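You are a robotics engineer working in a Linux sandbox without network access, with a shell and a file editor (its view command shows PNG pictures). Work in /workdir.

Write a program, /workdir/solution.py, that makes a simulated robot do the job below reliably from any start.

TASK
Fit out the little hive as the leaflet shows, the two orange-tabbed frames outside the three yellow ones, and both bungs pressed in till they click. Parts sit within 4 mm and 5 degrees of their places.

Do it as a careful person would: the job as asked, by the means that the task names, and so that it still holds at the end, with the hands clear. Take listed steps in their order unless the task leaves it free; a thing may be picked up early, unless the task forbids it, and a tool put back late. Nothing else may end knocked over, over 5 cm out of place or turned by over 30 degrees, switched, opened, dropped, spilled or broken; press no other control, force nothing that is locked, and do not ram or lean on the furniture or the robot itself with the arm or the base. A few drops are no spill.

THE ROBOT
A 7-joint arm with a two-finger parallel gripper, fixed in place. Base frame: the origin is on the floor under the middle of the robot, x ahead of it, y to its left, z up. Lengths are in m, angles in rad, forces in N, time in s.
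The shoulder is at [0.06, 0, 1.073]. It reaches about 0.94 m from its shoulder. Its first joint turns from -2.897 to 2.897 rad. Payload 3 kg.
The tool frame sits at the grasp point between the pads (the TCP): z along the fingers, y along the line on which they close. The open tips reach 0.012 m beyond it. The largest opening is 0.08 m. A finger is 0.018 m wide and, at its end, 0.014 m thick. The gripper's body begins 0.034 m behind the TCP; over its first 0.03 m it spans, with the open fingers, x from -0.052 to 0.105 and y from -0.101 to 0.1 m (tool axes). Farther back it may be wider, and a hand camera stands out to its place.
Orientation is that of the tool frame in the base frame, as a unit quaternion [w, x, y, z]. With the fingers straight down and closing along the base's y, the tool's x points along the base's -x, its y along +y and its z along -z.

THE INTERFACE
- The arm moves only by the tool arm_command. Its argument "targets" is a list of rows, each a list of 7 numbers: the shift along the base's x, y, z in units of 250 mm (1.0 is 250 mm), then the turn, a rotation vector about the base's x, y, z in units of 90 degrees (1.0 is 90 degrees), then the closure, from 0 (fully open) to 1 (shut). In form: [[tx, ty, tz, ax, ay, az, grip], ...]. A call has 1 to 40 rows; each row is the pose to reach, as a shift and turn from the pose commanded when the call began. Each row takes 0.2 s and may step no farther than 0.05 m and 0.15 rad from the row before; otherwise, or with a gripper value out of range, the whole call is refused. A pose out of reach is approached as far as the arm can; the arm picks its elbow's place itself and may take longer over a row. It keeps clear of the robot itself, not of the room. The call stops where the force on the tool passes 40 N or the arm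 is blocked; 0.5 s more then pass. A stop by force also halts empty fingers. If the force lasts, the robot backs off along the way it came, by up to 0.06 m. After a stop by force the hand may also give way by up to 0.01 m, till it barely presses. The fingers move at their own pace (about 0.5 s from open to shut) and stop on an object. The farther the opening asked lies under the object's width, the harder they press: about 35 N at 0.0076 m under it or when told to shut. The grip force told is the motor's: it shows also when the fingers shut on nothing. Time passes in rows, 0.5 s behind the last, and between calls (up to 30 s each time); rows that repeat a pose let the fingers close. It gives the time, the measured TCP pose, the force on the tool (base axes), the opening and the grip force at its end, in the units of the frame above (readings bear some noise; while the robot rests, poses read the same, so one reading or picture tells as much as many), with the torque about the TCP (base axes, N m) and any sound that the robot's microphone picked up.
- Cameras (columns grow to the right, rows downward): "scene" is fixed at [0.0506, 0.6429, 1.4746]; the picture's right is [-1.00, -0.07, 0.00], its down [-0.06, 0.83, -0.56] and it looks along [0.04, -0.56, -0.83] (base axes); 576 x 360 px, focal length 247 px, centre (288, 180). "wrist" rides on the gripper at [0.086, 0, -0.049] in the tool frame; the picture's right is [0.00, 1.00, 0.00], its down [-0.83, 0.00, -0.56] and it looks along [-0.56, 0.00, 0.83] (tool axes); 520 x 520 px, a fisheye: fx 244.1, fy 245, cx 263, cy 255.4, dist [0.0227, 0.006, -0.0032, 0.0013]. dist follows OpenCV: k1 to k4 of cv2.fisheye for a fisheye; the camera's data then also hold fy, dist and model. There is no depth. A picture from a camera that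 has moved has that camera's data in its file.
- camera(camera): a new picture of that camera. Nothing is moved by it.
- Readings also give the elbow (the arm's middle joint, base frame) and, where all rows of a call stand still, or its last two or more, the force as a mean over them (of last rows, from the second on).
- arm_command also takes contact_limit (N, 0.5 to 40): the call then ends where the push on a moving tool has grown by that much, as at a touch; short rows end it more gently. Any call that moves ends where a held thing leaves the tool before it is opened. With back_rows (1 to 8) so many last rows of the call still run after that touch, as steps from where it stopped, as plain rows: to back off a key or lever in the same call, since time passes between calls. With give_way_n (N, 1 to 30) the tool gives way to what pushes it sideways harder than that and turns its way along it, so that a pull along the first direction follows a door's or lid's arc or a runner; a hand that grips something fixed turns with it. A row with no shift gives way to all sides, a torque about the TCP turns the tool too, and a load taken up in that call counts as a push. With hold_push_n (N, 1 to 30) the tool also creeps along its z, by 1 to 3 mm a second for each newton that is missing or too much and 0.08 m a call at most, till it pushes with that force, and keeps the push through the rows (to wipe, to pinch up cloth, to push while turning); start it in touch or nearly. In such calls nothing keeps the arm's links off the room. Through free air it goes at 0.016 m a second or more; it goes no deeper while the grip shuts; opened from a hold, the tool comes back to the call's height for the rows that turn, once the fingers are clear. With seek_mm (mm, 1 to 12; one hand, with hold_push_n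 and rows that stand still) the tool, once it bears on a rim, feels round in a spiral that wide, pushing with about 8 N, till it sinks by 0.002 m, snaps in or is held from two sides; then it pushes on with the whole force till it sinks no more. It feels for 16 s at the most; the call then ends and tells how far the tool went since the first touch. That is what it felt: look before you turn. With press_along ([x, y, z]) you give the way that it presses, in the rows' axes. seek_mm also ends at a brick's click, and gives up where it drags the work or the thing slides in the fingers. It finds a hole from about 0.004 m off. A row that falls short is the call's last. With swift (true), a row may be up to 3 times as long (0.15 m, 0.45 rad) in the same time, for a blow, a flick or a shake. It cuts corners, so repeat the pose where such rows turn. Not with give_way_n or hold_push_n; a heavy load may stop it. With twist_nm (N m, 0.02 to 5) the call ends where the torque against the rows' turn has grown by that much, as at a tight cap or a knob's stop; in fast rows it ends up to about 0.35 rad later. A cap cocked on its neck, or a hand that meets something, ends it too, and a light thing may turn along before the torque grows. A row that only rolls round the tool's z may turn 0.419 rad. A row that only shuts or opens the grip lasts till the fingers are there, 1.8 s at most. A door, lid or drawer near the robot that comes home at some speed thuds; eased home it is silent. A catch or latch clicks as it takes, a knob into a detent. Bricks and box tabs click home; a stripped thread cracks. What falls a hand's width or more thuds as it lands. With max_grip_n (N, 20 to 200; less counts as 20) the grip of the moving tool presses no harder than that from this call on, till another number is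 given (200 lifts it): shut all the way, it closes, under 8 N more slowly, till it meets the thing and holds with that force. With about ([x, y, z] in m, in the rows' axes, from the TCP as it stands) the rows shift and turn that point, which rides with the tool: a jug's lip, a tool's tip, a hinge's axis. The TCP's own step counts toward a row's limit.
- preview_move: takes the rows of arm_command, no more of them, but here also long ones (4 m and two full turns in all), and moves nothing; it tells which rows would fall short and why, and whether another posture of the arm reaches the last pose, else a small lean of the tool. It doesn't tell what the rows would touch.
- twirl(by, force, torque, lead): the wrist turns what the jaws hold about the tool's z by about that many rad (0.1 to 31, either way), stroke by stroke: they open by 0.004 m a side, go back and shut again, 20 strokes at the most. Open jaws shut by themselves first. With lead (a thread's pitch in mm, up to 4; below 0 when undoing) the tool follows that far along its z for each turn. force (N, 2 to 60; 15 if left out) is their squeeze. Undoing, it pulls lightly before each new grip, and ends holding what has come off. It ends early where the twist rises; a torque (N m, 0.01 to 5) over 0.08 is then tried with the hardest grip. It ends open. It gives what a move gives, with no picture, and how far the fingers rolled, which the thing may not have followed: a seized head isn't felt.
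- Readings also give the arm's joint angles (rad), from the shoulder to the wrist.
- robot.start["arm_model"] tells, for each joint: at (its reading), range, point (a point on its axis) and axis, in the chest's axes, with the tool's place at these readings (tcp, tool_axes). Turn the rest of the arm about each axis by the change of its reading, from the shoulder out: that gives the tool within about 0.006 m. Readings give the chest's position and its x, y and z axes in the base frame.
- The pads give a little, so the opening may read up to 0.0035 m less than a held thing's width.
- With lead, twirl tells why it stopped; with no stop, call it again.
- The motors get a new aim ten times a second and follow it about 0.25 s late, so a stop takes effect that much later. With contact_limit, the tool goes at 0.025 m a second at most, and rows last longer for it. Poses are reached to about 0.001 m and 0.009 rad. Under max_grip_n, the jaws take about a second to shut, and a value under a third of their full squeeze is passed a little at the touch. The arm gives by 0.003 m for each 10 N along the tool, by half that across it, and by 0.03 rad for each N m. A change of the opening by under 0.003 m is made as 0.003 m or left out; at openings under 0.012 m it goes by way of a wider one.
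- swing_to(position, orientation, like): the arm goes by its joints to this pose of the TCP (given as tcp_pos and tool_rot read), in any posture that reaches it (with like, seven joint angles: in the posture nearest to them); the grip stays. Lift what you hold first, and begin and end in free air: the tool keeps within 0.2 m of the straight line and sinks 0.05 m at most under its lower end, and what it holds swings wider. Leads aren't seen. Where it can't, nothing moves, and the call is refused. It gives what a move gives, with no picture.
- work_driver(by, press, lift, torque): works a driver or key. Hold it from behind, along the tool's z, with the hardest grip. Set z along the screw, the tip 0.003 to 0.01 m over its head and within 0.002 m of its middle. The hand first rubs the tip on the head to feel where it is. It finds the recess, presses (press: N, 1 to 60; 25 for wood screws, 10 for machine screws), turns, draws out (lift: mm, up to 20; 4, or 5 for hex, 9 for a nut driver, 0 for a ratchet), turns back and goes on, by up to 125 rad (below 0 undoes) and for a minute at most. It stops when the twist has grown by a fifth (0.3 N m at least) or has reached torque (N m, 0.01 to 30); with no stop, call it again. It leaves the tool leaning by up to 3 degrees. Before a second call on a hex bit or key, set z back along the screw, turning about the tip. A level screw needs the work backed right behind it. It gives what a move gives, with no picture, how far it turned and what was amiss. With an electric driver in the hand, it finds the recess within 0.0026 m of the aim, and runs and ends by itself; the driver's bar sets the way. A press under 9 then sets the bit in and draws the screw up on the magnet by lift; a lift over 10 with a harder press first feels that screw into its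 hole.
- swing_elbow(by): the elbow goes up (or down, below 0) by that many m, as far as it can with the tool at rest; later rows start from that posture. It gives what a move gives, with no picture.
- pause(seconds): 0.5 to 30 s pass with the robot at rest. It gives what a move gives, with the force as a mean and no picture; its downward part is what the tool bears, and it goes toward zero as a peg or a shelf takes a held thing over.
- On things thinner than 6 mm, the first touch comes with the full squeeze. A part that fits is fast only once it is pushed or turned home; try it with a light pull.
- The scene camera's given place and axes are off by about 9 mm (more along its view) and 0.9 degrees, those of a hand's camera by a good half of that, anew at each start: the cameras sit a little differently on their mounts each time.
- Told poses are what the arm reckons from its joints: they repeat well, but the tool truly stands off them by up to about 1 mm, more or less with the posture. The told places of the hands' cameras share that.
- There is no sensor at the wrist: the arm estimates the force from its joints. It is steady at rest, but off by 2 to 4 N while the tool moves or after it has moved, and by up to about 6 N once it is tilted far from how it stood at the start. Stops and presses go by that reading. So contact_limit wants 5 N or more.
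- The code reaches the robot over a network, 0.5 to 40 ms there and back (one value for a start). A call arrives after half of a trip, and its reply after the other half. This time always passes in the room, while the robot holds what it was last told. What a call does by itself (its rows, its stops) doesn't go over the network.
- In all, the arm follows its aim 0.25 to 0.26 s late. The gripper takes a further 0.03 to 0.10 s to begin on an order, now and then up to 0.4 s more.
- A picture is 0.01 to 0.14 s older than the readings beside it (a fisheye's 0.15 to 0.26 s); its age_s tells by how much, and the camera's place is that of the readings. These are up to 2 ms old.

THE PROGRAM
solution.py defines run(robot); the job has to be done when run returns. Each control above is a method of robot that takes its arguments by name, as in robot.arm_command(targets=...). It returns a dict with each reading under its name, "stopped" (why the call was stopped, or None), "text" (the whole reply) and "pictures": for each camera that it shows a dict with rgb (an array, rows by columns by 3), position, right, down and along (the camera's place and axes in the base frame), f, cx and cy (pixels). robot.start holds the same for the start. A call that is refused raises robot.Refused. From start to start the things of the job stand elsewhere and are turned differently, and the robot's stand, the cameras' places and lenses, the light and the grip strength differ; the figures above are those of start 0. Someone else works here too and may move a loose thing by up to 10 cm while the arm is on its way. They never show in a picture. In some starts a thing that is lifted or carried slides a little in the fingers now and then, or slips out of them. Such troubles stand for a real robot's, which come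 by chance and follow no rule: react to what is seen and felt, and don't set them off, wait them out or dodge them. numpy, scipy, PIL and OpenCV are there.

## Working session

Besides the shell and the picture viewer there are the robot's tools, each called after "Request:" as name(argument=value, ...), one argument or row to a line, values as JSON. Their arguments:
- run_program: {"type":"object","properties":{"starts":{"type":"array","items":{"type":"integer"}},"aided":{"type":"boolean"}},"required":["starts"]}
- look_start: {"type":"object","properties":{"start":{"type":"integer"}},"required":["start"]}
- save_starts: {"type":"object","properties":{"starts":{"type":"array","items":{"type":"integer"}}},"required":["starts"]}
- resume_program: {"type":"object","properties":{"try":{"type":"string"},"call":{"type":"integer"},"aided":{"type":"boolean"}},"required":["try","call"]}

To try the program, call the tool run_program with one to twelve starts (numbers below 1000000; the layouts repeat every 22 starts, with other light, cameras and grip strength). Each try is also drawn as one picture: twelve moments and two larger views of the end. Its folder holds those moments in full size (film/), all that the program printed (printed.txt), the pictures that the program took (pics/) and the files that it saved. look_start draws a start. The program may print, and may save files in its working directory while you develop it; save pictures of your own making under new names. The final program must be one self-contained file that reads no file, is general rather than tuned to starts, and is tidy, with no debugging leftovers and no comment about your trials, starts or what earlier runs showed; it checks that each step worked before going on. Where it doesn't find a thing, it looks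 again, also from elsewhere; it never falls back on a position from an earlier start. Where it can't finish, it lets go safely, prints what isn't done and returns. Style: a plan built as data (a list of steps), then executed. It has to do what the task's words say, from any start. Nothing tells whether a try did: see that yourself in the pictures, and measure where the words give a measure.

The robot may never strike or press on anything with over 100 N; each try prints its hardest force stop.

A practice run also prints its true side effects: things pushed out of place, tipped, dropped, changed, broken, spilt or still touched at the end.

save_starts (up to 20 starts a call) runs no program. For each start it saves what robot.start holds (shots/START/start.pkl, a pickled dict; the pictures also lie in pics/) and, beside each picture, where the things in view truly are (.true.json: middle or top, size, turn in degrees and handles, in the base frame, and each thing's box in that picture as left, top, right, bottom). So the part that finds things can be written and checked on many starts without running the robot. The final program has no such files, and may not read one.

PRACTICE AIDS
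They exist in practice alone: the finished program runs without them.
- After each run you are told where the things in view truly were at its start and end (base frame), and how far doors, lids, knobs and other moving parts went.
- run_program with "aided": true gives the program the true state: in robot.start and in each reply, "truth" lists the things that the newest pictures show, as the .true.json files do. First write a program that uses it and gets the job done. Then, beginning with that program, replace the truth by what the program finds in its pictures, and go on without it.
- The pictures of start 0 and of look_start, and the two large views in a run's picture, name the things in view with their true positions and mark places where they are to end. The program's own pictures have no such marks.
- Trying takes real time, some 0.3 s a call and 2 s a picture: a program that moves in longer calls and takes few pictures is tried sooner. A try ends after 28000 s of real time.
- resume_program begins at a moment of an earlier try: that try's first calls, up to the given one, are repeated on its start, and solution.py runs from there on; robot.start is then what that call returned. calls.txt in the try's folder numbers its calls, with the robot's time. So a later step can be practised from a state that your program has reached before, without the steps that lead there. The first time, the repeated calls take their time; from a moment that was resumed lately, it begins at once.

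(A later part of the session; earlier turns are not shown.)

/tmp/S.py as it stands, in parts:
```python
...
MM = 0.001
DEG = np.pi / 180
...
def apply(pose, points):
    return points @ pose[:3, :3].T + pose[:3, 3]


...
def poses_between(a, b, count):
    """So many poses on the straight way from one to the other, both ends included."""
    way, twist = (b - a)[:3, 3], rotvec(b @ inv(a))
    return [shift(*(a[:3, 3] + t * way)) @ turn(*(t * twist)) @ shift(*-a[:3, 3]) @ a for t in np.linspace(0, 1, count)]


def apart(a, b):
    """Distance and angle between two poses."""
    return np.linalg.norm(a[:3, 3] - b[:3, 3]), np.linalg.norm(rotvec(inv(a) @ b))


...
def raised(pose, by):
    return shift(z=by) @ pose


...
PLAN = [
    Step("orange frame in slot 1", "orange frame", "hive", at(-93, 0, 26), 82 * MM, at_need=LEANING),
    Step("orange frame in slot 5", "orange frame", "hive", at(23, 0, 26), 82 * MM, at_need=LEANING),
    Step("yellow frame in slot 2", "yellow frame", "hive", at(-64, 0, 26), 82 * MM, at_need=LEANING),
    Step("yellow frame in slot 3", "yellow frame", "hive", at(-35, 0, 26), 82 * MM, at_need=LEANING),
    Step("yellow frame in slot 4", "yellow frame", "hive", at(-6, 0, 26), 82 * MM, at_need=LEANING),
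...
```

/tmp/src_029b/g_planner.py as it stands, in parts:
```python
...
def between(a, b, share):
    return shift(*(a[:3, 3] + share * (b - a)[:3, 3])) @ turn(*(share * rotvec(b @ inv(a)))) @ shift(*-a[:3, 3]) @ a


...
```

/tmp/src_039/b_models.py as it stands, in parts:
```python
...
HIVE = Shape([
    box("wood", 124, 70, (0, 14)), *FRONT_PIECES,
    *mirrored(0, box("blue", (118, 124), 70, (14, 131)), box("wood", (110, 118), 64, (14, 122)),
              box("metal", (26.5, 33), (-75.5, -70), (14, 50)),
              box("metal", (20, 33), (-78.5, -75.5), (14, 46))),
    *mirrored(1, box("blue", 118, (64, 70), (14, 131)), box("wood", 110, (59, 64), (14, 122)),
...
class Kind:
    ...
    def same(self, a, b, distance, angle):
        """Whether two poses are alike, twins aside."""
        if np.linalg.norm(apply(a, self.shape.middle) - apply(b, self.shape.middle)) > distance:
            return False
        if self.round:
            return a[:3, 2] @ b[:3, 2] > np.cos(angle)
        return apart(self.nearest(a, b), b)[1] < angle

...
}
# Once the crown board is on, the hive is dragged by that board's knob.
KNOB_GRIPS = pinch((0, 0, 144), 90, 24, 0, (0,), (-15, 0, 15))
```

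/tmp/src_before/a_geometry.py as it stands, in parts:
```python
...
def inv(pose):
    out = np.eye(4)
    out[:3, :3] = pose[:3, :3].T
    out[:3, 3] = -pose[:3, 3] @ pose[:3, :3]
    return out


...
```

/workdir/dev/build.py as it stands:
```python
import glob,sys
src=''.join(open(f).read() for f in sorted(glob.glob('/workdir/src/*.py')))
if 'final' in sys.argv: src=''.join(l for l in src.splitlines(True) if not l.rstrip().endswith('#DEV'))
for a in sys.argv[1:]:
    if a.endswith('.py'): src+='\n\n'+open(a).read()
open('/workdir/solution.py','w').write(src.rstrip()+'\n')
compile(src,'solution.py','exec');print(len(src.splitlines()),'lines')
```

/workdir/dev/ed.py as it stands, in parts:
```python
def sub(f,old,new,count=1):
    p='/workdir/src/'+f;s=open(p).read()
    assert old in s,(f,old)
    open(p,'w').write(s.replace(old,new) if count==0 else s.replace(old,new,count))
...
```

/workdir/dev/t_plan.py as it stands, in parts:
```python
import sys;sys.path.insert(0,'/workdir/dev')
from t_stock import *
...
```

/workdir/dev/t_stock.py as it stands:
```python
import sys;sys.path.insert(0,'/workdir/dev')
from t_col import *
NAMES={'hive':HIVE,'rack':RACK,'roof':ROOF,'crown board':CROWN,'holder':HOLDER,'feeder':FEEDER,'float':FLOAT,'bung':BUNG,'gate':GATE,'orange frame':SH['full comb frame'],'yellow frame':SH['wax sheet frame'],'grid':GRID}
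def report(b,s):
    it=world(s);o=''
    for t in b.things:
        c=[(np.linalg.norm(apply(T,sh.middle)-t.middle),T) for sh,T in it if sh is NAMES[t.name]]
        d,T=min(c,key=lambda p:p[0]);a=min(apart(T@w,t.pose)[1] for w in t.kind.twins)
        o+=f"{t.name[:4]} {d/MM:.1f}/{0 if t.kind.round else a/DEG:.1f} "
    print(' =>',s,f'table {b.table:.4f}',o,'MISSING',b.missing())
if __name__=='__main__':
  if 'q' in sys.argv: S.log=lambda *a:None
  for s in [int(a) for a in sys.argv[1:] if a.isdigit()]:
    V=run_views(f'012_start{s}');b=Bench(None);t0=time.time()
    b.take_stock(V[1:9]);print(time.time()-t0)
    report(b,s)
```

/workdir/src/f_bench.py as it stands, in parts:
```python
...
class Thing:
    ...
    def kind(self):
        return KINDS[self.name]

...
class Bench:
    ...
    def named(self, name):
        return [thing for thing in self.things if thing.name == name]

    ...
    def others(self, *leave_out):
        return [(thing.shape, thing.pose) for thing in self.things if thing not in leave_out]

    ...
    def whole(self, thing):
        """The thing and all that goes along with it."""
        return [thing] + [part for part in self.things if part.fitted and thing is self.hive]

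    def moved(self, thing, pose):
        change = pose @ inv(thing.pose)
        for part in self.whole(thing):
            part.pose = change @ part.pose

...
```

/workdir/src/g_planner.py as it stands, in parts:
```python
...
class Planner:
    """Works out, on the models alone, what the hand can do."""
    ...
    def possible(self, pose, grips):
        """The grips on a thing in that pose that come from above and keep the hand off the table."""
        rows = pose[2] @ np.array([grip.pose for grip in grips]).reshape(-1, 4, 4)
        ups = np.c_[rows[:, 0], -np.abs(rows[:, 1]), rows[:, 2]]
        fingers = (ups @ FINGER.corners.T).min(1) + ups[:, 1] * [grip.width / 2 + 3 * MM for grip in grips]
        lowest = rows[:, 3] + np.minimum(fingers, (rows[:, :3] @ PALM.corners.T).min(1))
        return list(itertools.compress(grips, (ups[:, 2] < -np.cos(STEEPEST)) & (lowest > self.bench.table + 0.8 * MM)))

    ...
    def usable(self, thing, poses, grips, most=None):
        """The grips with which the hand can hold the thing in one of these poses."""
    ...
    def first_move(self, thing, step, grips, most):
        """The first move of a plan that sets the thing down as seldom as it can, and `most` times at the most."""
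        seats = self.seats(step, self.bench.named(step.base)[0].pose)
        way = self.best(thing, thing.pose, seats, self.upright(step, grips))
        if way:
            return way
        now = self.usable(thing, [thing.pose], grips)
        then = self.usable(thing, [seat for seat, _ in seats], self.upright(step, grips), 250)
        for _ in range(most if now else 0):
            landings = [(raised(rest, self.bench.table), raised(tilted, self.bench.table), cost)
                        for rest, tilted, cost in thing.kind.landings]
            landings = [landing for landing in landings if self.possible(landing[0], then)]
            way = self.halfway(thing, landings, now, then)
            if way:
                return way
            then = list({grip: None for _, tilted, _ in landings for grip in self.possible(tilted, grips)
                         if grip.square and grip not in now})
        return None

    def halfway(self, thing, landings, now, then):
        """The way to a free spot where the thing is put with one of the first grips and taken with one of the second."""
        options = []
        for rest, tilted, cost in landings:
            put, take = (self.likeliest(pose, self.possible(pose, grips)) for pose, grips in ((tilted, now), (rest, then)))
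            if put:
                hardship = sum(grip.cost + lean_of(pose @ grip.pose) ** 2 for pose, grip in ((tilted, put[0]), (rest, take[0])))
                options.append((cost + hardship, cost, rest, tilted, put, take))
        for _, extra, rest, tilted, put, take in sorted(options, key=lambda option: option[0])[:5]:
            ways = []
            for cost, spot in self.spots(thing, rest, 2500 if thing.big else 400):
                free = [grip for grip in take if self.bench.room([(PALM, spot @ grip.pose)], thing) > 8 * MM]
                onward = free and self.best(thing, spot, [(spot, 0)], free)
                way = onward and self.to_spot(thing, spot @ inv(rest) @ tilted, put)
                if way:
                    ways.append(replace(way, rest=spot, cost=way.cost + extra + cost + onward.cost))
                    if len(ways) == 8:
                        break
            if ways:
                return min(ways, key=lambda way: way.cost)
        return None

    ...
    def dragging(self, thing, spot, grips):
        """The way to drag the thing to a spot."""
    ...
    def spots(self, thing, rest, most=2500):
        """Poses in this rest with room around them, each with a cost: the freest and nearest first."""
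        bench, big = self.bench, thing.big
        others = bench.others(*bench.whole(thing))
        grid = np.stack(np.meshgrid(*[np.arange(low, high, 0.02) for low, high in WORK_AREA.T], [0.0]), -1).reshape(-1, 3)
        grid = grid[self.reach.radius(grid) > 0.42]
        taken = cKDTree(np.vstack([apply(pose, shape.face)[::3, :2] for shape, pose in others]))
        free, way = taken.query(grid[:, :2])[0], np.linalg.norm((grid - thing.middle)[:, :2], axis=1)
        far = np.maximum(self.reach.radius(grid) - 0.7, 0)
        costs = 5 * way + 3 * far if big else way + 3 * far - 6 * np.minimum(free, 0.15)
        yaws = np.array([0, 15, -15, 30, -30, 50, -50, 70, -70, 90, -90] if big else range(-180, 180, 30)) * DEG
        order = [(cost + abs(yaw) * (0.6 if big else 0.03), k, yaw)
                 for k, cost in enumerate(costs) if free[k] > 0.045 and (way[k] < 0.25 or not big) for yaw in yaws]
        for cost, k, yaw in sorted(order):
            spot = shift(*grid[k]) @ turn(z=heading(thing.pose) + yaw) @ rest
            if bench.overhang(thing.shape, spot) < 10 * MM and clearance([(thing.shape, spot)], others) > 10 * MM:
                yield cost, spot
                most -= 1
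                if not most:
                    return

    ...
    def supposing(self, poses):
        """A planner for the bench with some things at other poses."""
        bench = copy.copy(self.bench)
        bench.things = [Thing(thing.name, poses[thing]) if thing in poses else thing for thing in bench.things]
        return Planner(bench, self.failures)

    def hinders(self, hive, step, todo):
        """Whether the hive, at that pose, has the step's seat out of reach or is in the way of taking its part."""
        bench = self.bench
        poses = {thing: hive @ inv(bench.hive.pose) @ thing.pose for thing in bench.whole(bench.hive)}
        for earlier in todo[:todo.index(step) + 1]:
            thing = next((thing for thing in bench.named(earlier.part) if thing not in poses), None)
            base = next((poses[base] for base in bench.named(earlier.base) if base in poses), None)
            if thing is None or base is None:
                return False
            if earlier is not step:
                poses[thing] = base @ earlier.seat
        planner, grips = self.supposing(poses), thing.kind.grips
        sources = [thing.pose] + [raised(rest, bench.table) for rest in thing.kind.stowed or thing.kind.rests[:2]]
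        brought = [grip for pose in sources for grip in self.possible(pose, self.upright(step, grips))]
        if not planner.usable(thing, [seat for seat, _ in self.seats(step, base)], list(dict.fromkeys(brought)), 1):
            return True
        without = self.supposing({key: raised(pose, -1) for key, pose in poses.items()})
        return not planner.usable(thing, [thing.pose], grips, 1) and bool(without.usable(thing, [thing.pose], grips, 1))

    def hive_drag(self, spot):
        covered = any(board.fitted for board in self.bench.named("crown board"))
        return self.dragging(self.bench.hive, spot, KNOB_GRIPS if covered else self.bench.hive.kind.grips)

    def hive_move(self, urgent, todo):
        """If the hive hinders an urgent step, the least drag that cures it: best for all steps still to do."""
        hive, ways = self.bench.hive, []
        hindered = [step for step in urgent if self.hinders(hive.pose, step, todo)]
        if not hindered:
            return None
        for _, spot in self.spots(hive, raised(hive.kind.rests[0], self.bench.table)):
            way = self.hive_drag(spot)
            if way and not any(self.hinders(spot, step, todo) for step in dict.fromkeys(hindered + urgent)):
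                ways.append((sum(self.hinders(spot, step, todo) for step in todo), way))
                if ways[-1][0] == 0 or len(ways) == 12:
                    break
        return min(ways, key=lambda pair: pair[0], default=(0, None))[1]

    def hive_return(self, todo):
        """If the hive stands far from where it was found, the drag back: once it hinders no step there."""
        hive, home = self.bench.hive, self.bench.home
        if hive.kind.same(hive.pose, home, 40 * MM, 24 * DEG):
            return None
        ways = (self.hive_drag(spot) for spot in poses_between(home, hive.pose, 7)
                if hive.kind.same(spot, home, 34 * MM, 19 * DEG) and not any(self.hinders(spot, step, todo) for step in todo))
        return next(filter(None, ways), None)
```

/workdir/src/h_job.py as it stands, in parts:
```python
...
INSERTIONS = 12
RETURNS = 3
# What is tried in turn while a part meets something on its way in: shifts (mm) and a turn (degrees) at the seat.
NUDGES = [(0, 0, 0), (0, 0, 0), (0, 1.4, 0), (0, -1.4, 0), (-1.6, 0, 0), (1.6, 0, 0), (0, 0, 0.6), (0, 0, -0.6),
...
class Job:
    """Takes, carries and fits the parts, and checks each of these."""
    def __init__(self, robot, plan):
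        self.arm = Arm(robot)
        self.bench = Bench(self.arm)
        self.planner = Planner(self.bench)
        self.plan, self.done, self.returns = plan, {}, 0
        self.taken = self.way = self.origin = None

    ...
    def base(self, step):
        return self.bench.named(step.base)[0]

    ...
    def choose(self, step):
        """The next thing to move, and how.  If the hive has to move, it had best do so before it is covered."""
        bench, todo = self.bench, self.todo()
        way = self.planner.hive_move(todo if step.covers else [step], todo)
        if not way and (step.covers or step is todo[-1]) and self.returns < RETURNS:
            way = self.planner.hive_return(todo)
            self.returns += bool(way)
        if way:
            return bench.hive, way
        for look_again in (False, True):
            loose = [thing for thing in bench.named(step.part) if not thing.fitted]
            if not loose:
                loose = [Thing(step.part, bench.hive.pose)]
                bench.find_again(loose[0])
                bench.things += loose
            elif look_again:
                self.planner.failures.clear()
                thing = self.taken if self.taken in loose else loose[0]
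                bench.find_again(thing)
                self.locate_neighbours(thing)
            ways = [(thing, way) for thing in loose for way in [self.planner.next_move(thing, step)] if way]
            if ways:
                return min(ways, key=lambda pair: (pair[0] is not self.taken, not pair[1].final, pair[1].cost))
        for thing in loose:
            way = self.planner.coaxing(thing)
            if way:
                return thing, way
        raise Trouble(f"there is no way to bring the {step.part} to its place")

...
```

Request:
resume_program(
  try="039_start89",
  call=321,
)

```text
start 89: the program ran to its end; ended at 1001 s after 141 calls; force stops 0; side effects: none; picture: runs/040_start89/film.png
truly, at the start (base frame, m): hive box middle [0.711, 0.224, 0.805], turned -88.0 degrees; full comb frame middle [0.705, -0.124, 0.797], turned -90.0 degrees; wax sheet frame middle [0.705, -0.01, 0.797], turned -90.0 degrees; wax sheet frame middle [0.705, -0.086, 0.797], turned -90.0 degrees; wax sheet frame middle [0.705, -0.2, 0.797], turned -90.0 degrees; full comb frame middle [0.705, -0.162, 0.797], turned -90.0 degrees; queen excluder grid middle [0.705, -0.048, 0.794], turned -90.0 degrees; green feeder middle [0.525, -0.04, 0.766], turned -90.0 degrees; cork float middle [0.582, -0.214, 0.763], turned 106.0 degrees; entrance gate middle [0.557, 0.034, 0.752], turned -26.0 degrees; crown board middle [0.516, 0.54, 0.754], turned -82.0 degrees; hive roof middle [0.703, 0.519, 0.777], turned -87.0 degrees; red bung middle [0.478, 0.221, 0.751], turned 95.0 degrees; red bung middle [0.675, 0.042, 0.751], turned -69.0 degrees
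truly, at the end (base frame, m): hive box middle [0.718, 0.233, 0.805], turned -145.0 degrees; entrance gate middle [0.679, 0.288, 0.787], turned -145.0 degrees; hive roof middle [0.728, 0.22, 0.896], turned -145.0 degrees; hive leaflet middle [0.948, 0.498, 0.873], turned -92.0 degrees
The hive is fitted out.
```

```bash
cd /workdir; grep -v search runs/040_start89/log.txt | cut -c1-190
```

```text
== roof on top 711.6
  way hive False True 0.0 0.0 24.0 40.0 [727.91, 223.34, 739.61] 0.0 False
   confirm hive 0.79 0.91 [-0.4, -0.6, 0.0, 0.0, 0.0, 0.2]
   grip 22.7 41.1 [0.6, -0.1, 0.2, -0.4, 0.0, -0.0]
   dragged [-0.4, -0.1, 0.4, 0.1, 0.0, 1.0] [-4.2, 1.7, 0.1] 22.7
   confirm hive 0.09 0.08 [-3.1, 2.2, -0.0, -0.0, -0.0, -1.7]
   seen hive 0.7 0.94 [719.32, 227.98, 805.11] 0.0
  way hive False True 0.0 0.0 24.0 40.0 [727.91, 223.34, 739.61] 0.0 False
   confirm hive 0.83 0.84 [0.0, -1.0, 0.0, 0.0, 0.0, 0.0]
   grip 22.7 41.2 [-0.0, -0.0, -0.6, 0.1, 0.1, 0.1]
   dragged [0.2, 0.2, 0.4, -0.3, 0.1, 0.4] [-1.6, -4.4, 0.4] 22.7
   confirm hive 0.1 0.07 [3.9, -1.5, -0.0, -0.0, 0.0, -2.4]
   seen hive 0.72 0.91 [719.78, 228.99, 805.11] 0.0
  way hive False True 0.0 0.0 24.0 40.0 [727.91, 223.34, 739.61] 0.0 False
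   confirm hive 0.78 0.84 [-0.2, -1.0, 0.0, 0.0, -0.0, -0.0]
   grip 22.7 41.1 [0.0, 0.4, 0.8, -0.2, -0.2, -0.0]
   dragged [0.4, -0.2, -0.1, -0.1, -0.1, 0.7] [-1.7, -0.7, 0.5] 22.7
   confirm hive 0.09 0.09 [1.6, -1.7, 0.0, 0.0, 0.0, -0.8]
   seen hive 0.71 0.9 [719.29, 231.35, 805.11] 0.0
  way roof True False 20.0 20.0 16.0 32.0 [728.46, 218.24, 857.61] 0.0 True
   confirm hive 0.75 0.87 [0.3, -0.1, 0.0, -0.0, -0.0, -0.2]
   confirm roof 0.75 0.79 [-0.0, -0.0, 0.0, 0.0, 0.0, -0.0]
   confirm roof 0.74 0.79 [-0.0, -0.4, 0.0, 0.0, 0.0, -0.1]
   lengthwise [-104.0, -116.0, -109.0, 52.0, 48.0, 83.0, 91.0, 23.0, 4.0, -45.0, -13.0, -16.0, -5.0] 0.66
   grip 15.8 40.7 [-0.0, -0.0, -0.4, -0.1, -0.1, -0.0]
   in hand [0.66, 0.66] [-0.9, -0.3, 1.2, 0.1, -0.0, -0.0]
   left [0.0, 0.0, 0.0] 0.16 [1.4, -0.9, 1.6] [0.21, -0.27, -0.16]
   sits roof 0.71 [-0.7, -0.2, 0.7, 0.0, 0.2, 0.0]
```

```bash
cd /workdir; cat > /tmp/e.py <<'E'
import sys;sys.path.insert(0,'/workdir/dev')
from ed import *
between('g_planner.py','    def hive_drag(','    def hive_move(','''    def hive_drag(self, spot):
        """An open hive is dragged by its wall; a covered one by the crown board's knob, which can't turn it."""
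        hive = self.bench.hive
        if not any(board.fitted for board in self.bench.named("crown board")):
            return self.dragging(hive, spot, hive.kind.grips)
        return self.dragging(hive, spot, KNOB_GRIPS) if apart(hive.pose, spot)[1] < 6 * DEG else None

''')
between('g_planner.py','    def hive_return(',None,'''    def homeward(self, todo):
        """If the hive stands far from where it was found: the next thing to move to get it back, and the way.

        Parts that it would hem in there are set aside first.
        """
        bench, hive, home = self.bench, self.bench.hive, self.bench.home
        if hive.kind.same(hive.pose, home, 44 * MM, 25 * DEG):
            return None
        for spot in poses_between(home, hive.pose, 7):
            if hive.kind.same(spot, home, 38 * MM, 20 * DEG) and not any(self.hinders(spot, step, todo) for step in todo):
                way = self.hive_drag(spot)
                if way:
                    return hive, way
        at_home = self.supposing(self.with_hive(home))
        for thing in [thing for step in todo for thing in bench.named(step.part) if not thing.fitted]:
            grips = thing.kind.grips
            if not at_home.usable(thing, [thing.pose], grips, 1):
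                way = self.halfway(thing, self.landings(thing, grips), self.usable(thing, [thing.pose], grips), grips)
                if way:
                    return thing, way
        return None


''')
sub('g_planner.py','''            landings = [(raised(rest, self.bench.table), raised(tilted, self.bench.table), cost)
                        for rest, tilted, cost in thing.kind.landings]
            landings = [landing for landing in landings if self.possible(landing[0], then)]
''','''            landings = self.landings(thing, then)
''')
sub('g_planner.py','''    def halfway(self''','''    def landings(self, thing, grips):
        """The ways to set the thing down on the table after which one of these grips can take it."""
        table = self.bench.table
        return [(raised(rest, table), raised(tilted, table), cost) for rest, tilted, cost in thing.kind.landings
                if self.possible(raised(rest, table), grips)]

    def halfway(self''')
sub('g_planner.py','''        poses = {thing: hive @ inv(bench.hive.pose) @ thing.pose for thing in bench.whole(bench.hive)}
''','''        poses = self.with_hive(hive)
''')
sub('g_planner.py','''    def hinders(self''','''    def with_hive(self, pose):
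        """The poses of the hive and of all its parts, if it stood there."""
        hive = self.bench.hive
        return {thing: pose @ inv(hive.pose) @ thing.pose for thing in self.bench.whole(hive)}

    def hinders(self''')
sub('g_planner.py','''        others = bench.others(*bench.whole(thing))
        grid''','''        others = bench.others(*bench.whole(thing)) + ([] if big else [(HIVE, bench.home)])
        grid''')
between('h_job.py','''        if not way and (step.covers''','''        for look_again''','''        if way:
            return bench.hive, way
        move = (step.covers or len(todo) == 1) and self.tidy_moves and self.planner.homeward(todo)
        if move:
            self.tidy_moves -= 1
            return move
''')
sub('h_job.py','RETURNS = 3\n','TIDY_MOVES = 5\n')
sub('h_job.py','self.plan, self.done, self.returns = plan, {}, 0','self.plan, self.done, self.tidy_moves = plan, {}, TIDY_MOVES')
sub('b_models.py','# Once the crown board is on, the hive is dragged by that board\'s knob.\n','')
E
python3 /tmp/e.py; python3 dev/build.py; grep -n "def bench" -A25 dev/t_plan.py; sed -n '/def choose/,/def bring/p' src/h_job.py
```

```text
2303 lines
5:def bench(s):
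6-    st=pickle.load(open(f'shots/{s}/start.pkl','rb'));b=Bench(FakeArm(st))
7-    for sh,T in world(s):
8-        n=[k for k,v in NAMES.items() if v is sh][0]
9-        T=T.copy()
10-        if sh is HIVE or abs(apply(T,sh.corners)[:,2].min()-0.74)<0.002: T[2,3]+=0.74-apply(T,sh.corners)[:,2].min()
11-        b.things.append(Thing(n,T))
12-    b.stake_out()
13-    return b
14-if __name__=='__main__':
15-  for s in eval(sys.argv[1]):
16-    b=bench(s);P=Planner(b);o=f'{s:2d} ';t0=time.time()
17-    for st in PLAN:
18-        base=b.named(st.base)[0];seat=base.pose@st.seat
19-        th=[t for t in b.named(st.part) if not t.fitted][0]
20-        goals=[(raised(seat@turn(x=st.slant)@w,f),f/0.02) for w in th.kind.twins for f in np.arange(0,st.fall+MM,4*MM)]
21-        G=[g for g in th.kind.grips if g.square]
22-        w=P.best(th,th.pose,goals,G)
23-        if w: o+=f'{st.part[:2]}{lean_of(w.goal@w.grip.pose)/DEG:.0f}/{(w.opening-w.grip.width)/2/MM:.0f} '
24-        else:
25-            a=P.best(th,th.pose,[(th.pose,0)],th.kind.grips); c=any(P.best(th,g,[(g,0)],G) for g,_ in goals)
26-            o+=f"{st.part[:2].upper()}[{'%.0f'%(lean_of(th.pose@a.grip.pose)/DEG) if a else 'NOPICK'}{',r%.0f'%(np.arcsin(abs((th.pose@a.grip.pose)[2,1]))/DEG) if a and not a.grip.square else ''}{'' if c else ' NOSEAT'}] "
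27-        th.pose=seat;th.fitted=True
28-    print(o,f'{time.time()-t0:.0f}s',flush=True)
    def choose(self, step):
        """The next thing to move, and how.  If the hive has to move, it had best do so before it is covered."""
        bench, todo = self.bench, self.todo()
        way = self.planner.hive_move(todo if step.covers else [step], todo)
        if way:
            return bench.hive, way
        move = (step.covers or len(todo) == 1) and self.tidy_moves and self.planner.homeward(todo)
        if move:
            self.tidy_moves -= 1
            return move
        for look_again in (False, True):
            loose = [thing for thing in bench.named(step.part) if not thing.fitted]
            if not loose:
                loose = [Thing(step.part, bench.hive.pose)]
                bench.find_again(loose[0])
                bench.things += loose
            elif look_again:
                self.planner.failures.clear()
                thing = self.taken if self.taken in loose else loose[0]
                bench.find_again(thing)
                self.locate_neighbours(thing)
            ways = [(thing, way) for thing in loose for way in [self.planner.next_move(thing, step)] if way]
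            if ways:
                return min(ways, key=lambda pair: (pair[0] is not self.taken, not pair[1].final, pair[1].cost))
        for thing in loose:
            way = self.planner.coaxing(thing)
            if way:
                return thing, way
        raise Trouble(f"there is no way to bring the {step.part} to its place")

    def bring(self, thing, way, step):
```

```bash
cd /workdir; sed -i 's/^    b.stake_out()$/    b.stake_out();b.home=b.hive.pose/' dev/t_plan.py; cat > dev/t_home.py <<'E'
"""whole plan offline through Job.choose"""
import sys;sys.path.insert(0,'/workdir/dev')
from t_moved import *
for s in eval(sys.argv[1]):
    b=bench(s);j=Job.__new__(Job);j.bench,j.planner,j.plan,j.done,j.tidy_moves,j.taken=b,Planner(b),PLAN,{},TIDY_MOVES,None
    b.find_again=lambda *a:None;j.locate_neighbours=lambda t:None
    o=f'{s:2d} ';t0=time.time()
    try:
      for n,st in enumerate(PLAN):
        for k in range(14):
            th,w=j.choose(st);j.taken=th
            if w.final: th.pose=j.base(st).pose@st.seat;th.fitted=True;j.done[st]=th;break
            d,a=apart(th.pose,w.rest);o+=f'{n}:{th.name[:4]}({d/MM:.0f},{a/DEG:.0f}) ';b.moved(th,w.rest)
        else: o+='LOOP '
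    except Trouble as t: o+='STUCK '+str(t)
    print(o,'| end %.0f mm %.0f deg'%(np.linalg.norm(apply(b.home,HIVE.middle)-b.hive.middle)/MM,apart(b.home,b.hive.pose)[1]/DEG),f'{time.time()-t0:.0f}s',flush=True)
E
cat dev/sh.sh; (python3 dev/t_home.py '[1,3,5,7,9,11,13,15,17,19,21]' > /tmp/a.txt 2>&1 &  python3 dev/t_home.py '[0,2,4,6,8,10,12,14,16,18,20]' > /tmp/b.txt 2>&1; wait); sort -n /tmp/a.txt /tmp/b.txt
```

```text
short () 
{ 
    sed -E 's/stopped in row ([0-9]+): the force on the tool changed.*as the tool got/touch \1/; s/: the held thing left the tool; the commanded pose is now the measured one/ LEFT/' | grep -v -E '^(tcp_pos|tool_rot|force|wrist_t|gripper_w|grip_f|joint|elbow|chest|time_s)' | cut -c1-${1:-150}
}
export OMP_NUM_THREADS=1 OPENBLAS_NUM_THREADS=1
two() { python3 $1 "$2" "${@:4}" > /tmp/a.txt 2>&1 & python3 $1 "$3" "${@:4}" > /tmp/b.txt 2>&1; wait; cat /tmp/a.txt /tmp/b.txt; }
 0 8:gate(256,29) 12:roof(120,0)  | end 0 mm 0 deg 14s
 1 8:gate(127,29) 9:hive(21,70) 9:bung(213,0) 9:hive(21,70)  | end 0 mm 0 deg 168s
 2 8:gate(35,66) 12:roof(70,0)  | end 0 mm 0 deg 12s
 3 8:gate(81,29)  | end 0 mm 0 deg 9s
 4 8:gate(22,41) 12:roof(58,0)  | end 0 mm 0 deg 13s
 5 8:gate(43,0) 12:roof(101,15)  | end 0 mm 0 deg 12s
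 6 8:gate(239,29)  | end 0 mm 0 deg 10s
 7  | end 0 mm 0 deg 6s
 8 7:floa(287,0) 8:gate(99,29)  | end 0 mm 0 deg 16s
 9 8:gate(61,66) 12:roof(114,15)  | end 0 mm 0 deg 14s
10 8:gate(167,122) 12:roof(61,0)  | end 0 mm 0 deg 12s
11 6:hive(53,15) 8:hive(20,0) 8:gate(53,29) 12:roof(120,0)  | end 39 mm 15 deg 29s
12 8:hive(39,0) 12:roof(104,0)  | end 39 mm 0 deg 15s
13 8:gate(175,41)  | end 0 mm 0 deg 12s
14 8:gate(63,41) 12:roof(131,0)  | end 0 mm 0 deg 12s
15 8:gate(53,66)  | end 0 mm 0 deg 9s
16 8:gate(411,66) 12:roof(74,0)  | end 0 mm 0 deg 11s
17 8:gate(170,90) 12:roof(117,0)  | end 0 mm 0 deg 10s
18 8:gate(46,29) 12:roof(84,0)  | end 0 mm 0 deg 12s
19 8:gate(30,94)  | end 0 mm 0 deg 12s
20 8:gate(115,41) 12:roof(80,0)  | end 0 mm 0 deg 13s
21 8:gate(317,4)  | end 0 mm 0 deg 9s
```

```bash
cd /workdir; python3 dev/resume.py 039_start89 9
```

```text
2325 lines
039_start89 225
```

Request:
resume_program(
  try="039_start89",
  call=225,
)

```text
start 89: the program ran to its end; ended at 1017 s after 247 calls; force stops 0; side effects: none; picture: runs/041_start89/film.png
truly, at the start (base frame, m): hive box middle [0.711, 0.224, 0.805], turned -88.0 degrees; full comb frame middle [0.705, -0.124, 0.797], turned -90.0 degrees; wax sheet frame middle [0.705, -0.01, 0.797], turned -90.0 degrees; wax sheet frame middle [0.705, -0.086, 0.797], turned -90.0 degrees; wax sheet frame middle [0.705, -0.2, 0.797], turned -90.0 degrees; full comb frame middle [0.705, -0.162, 0.797], turned -90.0 degrees; queen excluder grid middle [0.705, -0.048, 0.794], turned -90.0 degrees; green feeder middle [0.525, -0.04, 0.766], turned -90.0 degrees; cork float middle [0.582, -0.214, 0.763], turned 106.0 degrees; entrance gate middle [0.557, 0.034, 0.752], turned -26.0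 degrees; crown board middle [0.516, 0.54, 0.754], turned -82.0 degrees; hive roof middle [0.703, 0.519, 0.777], turned -87.0 degrees; red bung middle [0.478, 0.221, 0.751], turned 95.0 degrees; red bung middle [0.675, 0.042, 0.751], turned -69.0 degrees
truly, at the end (base frame, m): hive box middle [0.712, 0.223, 0.805], turned -89.0 degrees; entrance gate middle [0.645, 0.221, 0.787], turned -89.0 degrees; hive roof middle [0.729, 0.222, 0.896], turned -89.0 degrees; hive leaflet middle [0.948, 0.498, 0.873], turned -92.0 degrees
first bung pressed in: the fingers missed the bung
roof on top: stopped in row 10: the held thing left the tool; the commanded pose is now the measured one
The hive is fitted out.
```

```bash
cd /workdir; grep -v search runs/041_start89/log.txt | cut -c1-170
```

```text
== crown board on the hive 490.1
   confirm hive 0.54 0.86 [0.6, -0.2, 0.0, 0.0, 0.0, -0.3]
  way hive False True 0.0 0.0 11.0 27.0 [705.87, 225.12, 739.61] 0.0 True
   confirm hive 0.6 0.87 [-0.1, -0.7, 0.0, 0.0, 0.0, 0.4]
   grip 10.8 41.2 [0.1, 0.2, 0.4, 0.1, -0.6, -0.1]
   dragged [-0.1, -0.3, -0.2, -0.1, 0.5, -0.8] [-3.2, -1.0, 1.4] 10.8
   confirm hive 0.7 0.88 [-1.2, 0.4, 0.0, 0.0, -0.0, 0.1]
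  way bung False False 10.0 10.0 30.0 46.0 [500.0, -80.0, 739.61] 0.0 True
   confirm bung 0.64 0.65 [-0.8, -0.4, 0.0, 0.0, 0.0, 0.0]
   grip 28.8 40.2 [0.1, -0.3, -0.4, 0.1, -0.2, 0.1]
   in hand [0.81, 0.81] [0.3, -0.1, -0.2, -0.1, 0.4, -0.1]
   stop: stopped in row 8: the force on the tool changed by as much as was asked; the commanded pose now lies on the row's line, as far along as the tool got [] [-0.4, -0
   put down 0.31
   confirm bung 0.63 0.95 [0.9, 0.1, 0.0, 0.0, 0.0, -0.0]
  way hive False True 0.0 0.0 11.0 27.0 [727.91, 223.34, 739.61] 0.0 True
   confirm hive 0.63 0.82 [0.1, -0.6, -0.0, 0.0, -0.0, 0.0]
   grip 10.8 41.0 [-0.2, 0.0, -0.7, -0.1, -0.1, -0.0]
   dragged [0.3, -0.6, -0.0, 0.1, -0.2, 0.9] [-0.4, -0.5, 0.5] 10.8
   confirm hive 0.62 0.91 [0.4, -0.0, 0.0, 0.0, -0.0, -0.1]
  way crown board True False 0.0 0.0 24.0 40.0 [728.55, 221.94, 861.61] 0.0 True
   confirm hive 0.58 0.87 [0.5, 0.5, 0.0, 0.0, -0.0, -0.3]
   confirm crown board 0.87 0.91 [0.2, -0.1, 0.0, 0.0, 0.0, -0.1]
   confirm crown board 0.86 0.91 [0.5, -0.0, 0.0, 0.0, 0.0, 0.1]
   grip 22.7 40.4 [-0.4, 0.4, 0.4, 0.2, 0.4, -0.2]
   in hand [0.75, 0.75] [0.7, 1.5, -0.4, -0.2, -0.4, 0.1]
   stop: stopped in row 10: the force on the tool changed by as much as was asked; the commanded pose now lies on the row's line, as far along as the tool got [] [-1.1, 0
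   left [0.0, 0.0, 0.0] 4.52 [-1.1, 0.5, 1.3] [-0.01, -0.19, 0.0]
   in hand [0.78, 0.66] [0.2, -0.3, -0.4, 1.6, 0.0, -0.1]
   goal [728.55, 221.94, 861.61] -89.03
   in hand [0.78, 0.78] [-0.3, -0.0, 0.0, 1.6, 0.0, -0.2]
   left [0.9, -0.02, 0.0] -0.08 [-0.2, -1.6, 3.6] [0.2, 0.01, 0.27]
   sits crown board 0.86 [0.9, -0.1, -0.1, 0.1, 0.1, 0.6]
== first bung pressed in 714.9
  way bung True False 0.0 0.0 30.0 46.0 [728.21, 291.39, 862.61] 0.0 True
   confirm bung 0.64 0.96 [-0.2, 0.2, 0.0, 0.0, 0.0, 0.0]
   grip 0.0 31.2 [-0.2, -0.1, 0.2, -0.1, -0.4, 0.0]
  TROUBLE the fingers missed the bung
   seen bung 0.66 0.98 [534.6, 237.44, 751.11] 0.0
  way bung True False 0.0 0.0 30.0 46.0 [728.21, 291.39, 862.61] 0.0 True
   confirm bung 0.67 0.94 [0.2, 0.0, 0.0, -0.0, -0.0, -0.0]
   grip 28.4 41.0 [0.1, -0.0, 0.4, 0.2, -0.3, 0.3]
   in hand [0.67, 0.66] [0.0, 1.1, -0.9, -0.0, 0.0, 0.1]
   confirm crown board 0.77 0.84 [0.6, 0.2, 0.0, -0.0, 0.0, 0.8]
   stop: stopped in row 8: the force on the tool changed by as much as was asked; the commanded pose now lies on the row's line, as far along as the tool got [] [-0.2, 0.
   left [0.0, 0.0, 0.0] 6.6 [-0.2, 0.1, 3.0] [-0.11, -0.05, 0.05]
   stop: stopped in row 17: the force on the tool changed by as much as was asked; the commanded pose now lies on the row's line, as far along as the tool got ['heard: sn
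   pressed -0.0 True
   confirm crown board 0.74 0.84 [-1.2, 0.3, -0.0, 0.0, -0.0, -0.0]
   sits bung 0.78 [0.4, -0.2, -0.4, -0.3, 0.3, -0.0]
== second bung pressed in 811.9
  way bung True False 0.0 0.0 30.0 46.0 [731.28, 152.05, 862.61] 0.0 True
   confirm bung 0.7 0.92 [0.5, -0.3, 0.0, 0.0, 0.0, -0.0]
   grip 28.8 40.8 [-0.1, -0.4, 0.0, 0.2, 0.2, -0.2]
   in hand [0.74, 0.74] [1.2, 1.2, -0.7, -0.4, -0.6, 0.2]
   confirm crown board 0.79 0.9 [0.3, -0.5, 0.0, 0.0, -0.0, -0.1]
   stop: stopped in row 8: the force on the tool changed by as much as was asked; the commanded pose now lies on the row's line, as far along as the tool got [] [-0.9, 0.
   left [0.0, 0.0, 0.0] 6.56 [-0.9, 0.9, 4.1] [-0.14, -0.09, -0.03]
   stop: stopped in row 17: the force on the tool changed by as much as was asked; the commanded pose now lies on the row's line, as far along as the tool got ['heard: sn
   pressed -0.14 True
   confirm crown board 0.76 0.9 [-0.2, -0.0, -0.0, -0.0, 0.0, 0.0]
   sits bung 0.7 [-0.1, -0.3, -0.3, -0.5, 0.2, -0.0]
== roof on top 862.1
  way roof True False 20.0 20.0 16.0 32.0 [729.05, 221.4, 857.61] 0.0 True
   confirm hive 0.79 0.91 [-0.1, 0.2, -0.0, -0.0, 0.0, 0.1]
   confirm roof 0.79 0.89 [-0.1, -0.3, 0.0, 0.0, 0.0, -0.0]
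   confirm roof 0.67 0.78 [-0.0, -0.1, 0.0, 0.0, 0.0, -0.2]
   lengthwise [-94.0, -118.0, -97.0, 16.0, 18.0, 52.0, 112.0, 20.0, -17.0, -59.0, 16.0, -1.0, -7.0] 2.04
   grip 15.8 40.8 [0.0, -0.1, -0.2, -0.1, 0.3, -0.2]
   stop: stopped in row 10: the held thing left the tool; the commanded pose is now the measured one ['heard: thud'] [-0.2, 0.2, 0.5] [-0.18, 0.05, -0.07]
  TROUBLE stopped in row 10: the held thing left the tool; the commanded pose is now the measured one
   seen roof 0.81 0.87 [709.64, 515.66, 776.61] 0.0
  way roof True False 20.0 20.0 16.0 32.0 [729.22, 221.54, 857.61] 0.0 True
   confirm hive 0.76 0.89 [-0.1, 0.1, -0.0, 0.0, -0.0, -0.1]
   confirm roof 0.78 0.86 [-0.1, -0.1, -0.0, -0.0, 0.0, -0.0]
   confirm roof 0.66 0.81 [0.2, 0.1, 0.0, -0.0, 0.0, -0.2]
   lengthwise [-3.0, -2.0, -32.0, -59.0, 12.0, 25.0, 117.0, 82.0, 47.0, 16.0, -95.0, -115.0, -95.0] 1.94
   grip 15.8 40.9 [0.2, 0.1, 0.1, -0.2, -0.1, 0.2]
   in hand [0.68, 0.68] [-0.6, 0.1, 1.5, 0.2, 0.1, -0.1]
   left [0.0, 0.0, 0.0] -0.36 [-1.6, 1.1, 4.1] [-0.62, 0.16, -0.03]
   sits roof 0.71 [0.8, -0.3, 0.4, -0.2, -0.1, 0.2]
```

```bash
cd /workdir; python3 dev/build.py; rm -rf /tmp/src_042; cp -r src /tmp/src_042
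```

```text
2303 lines
```

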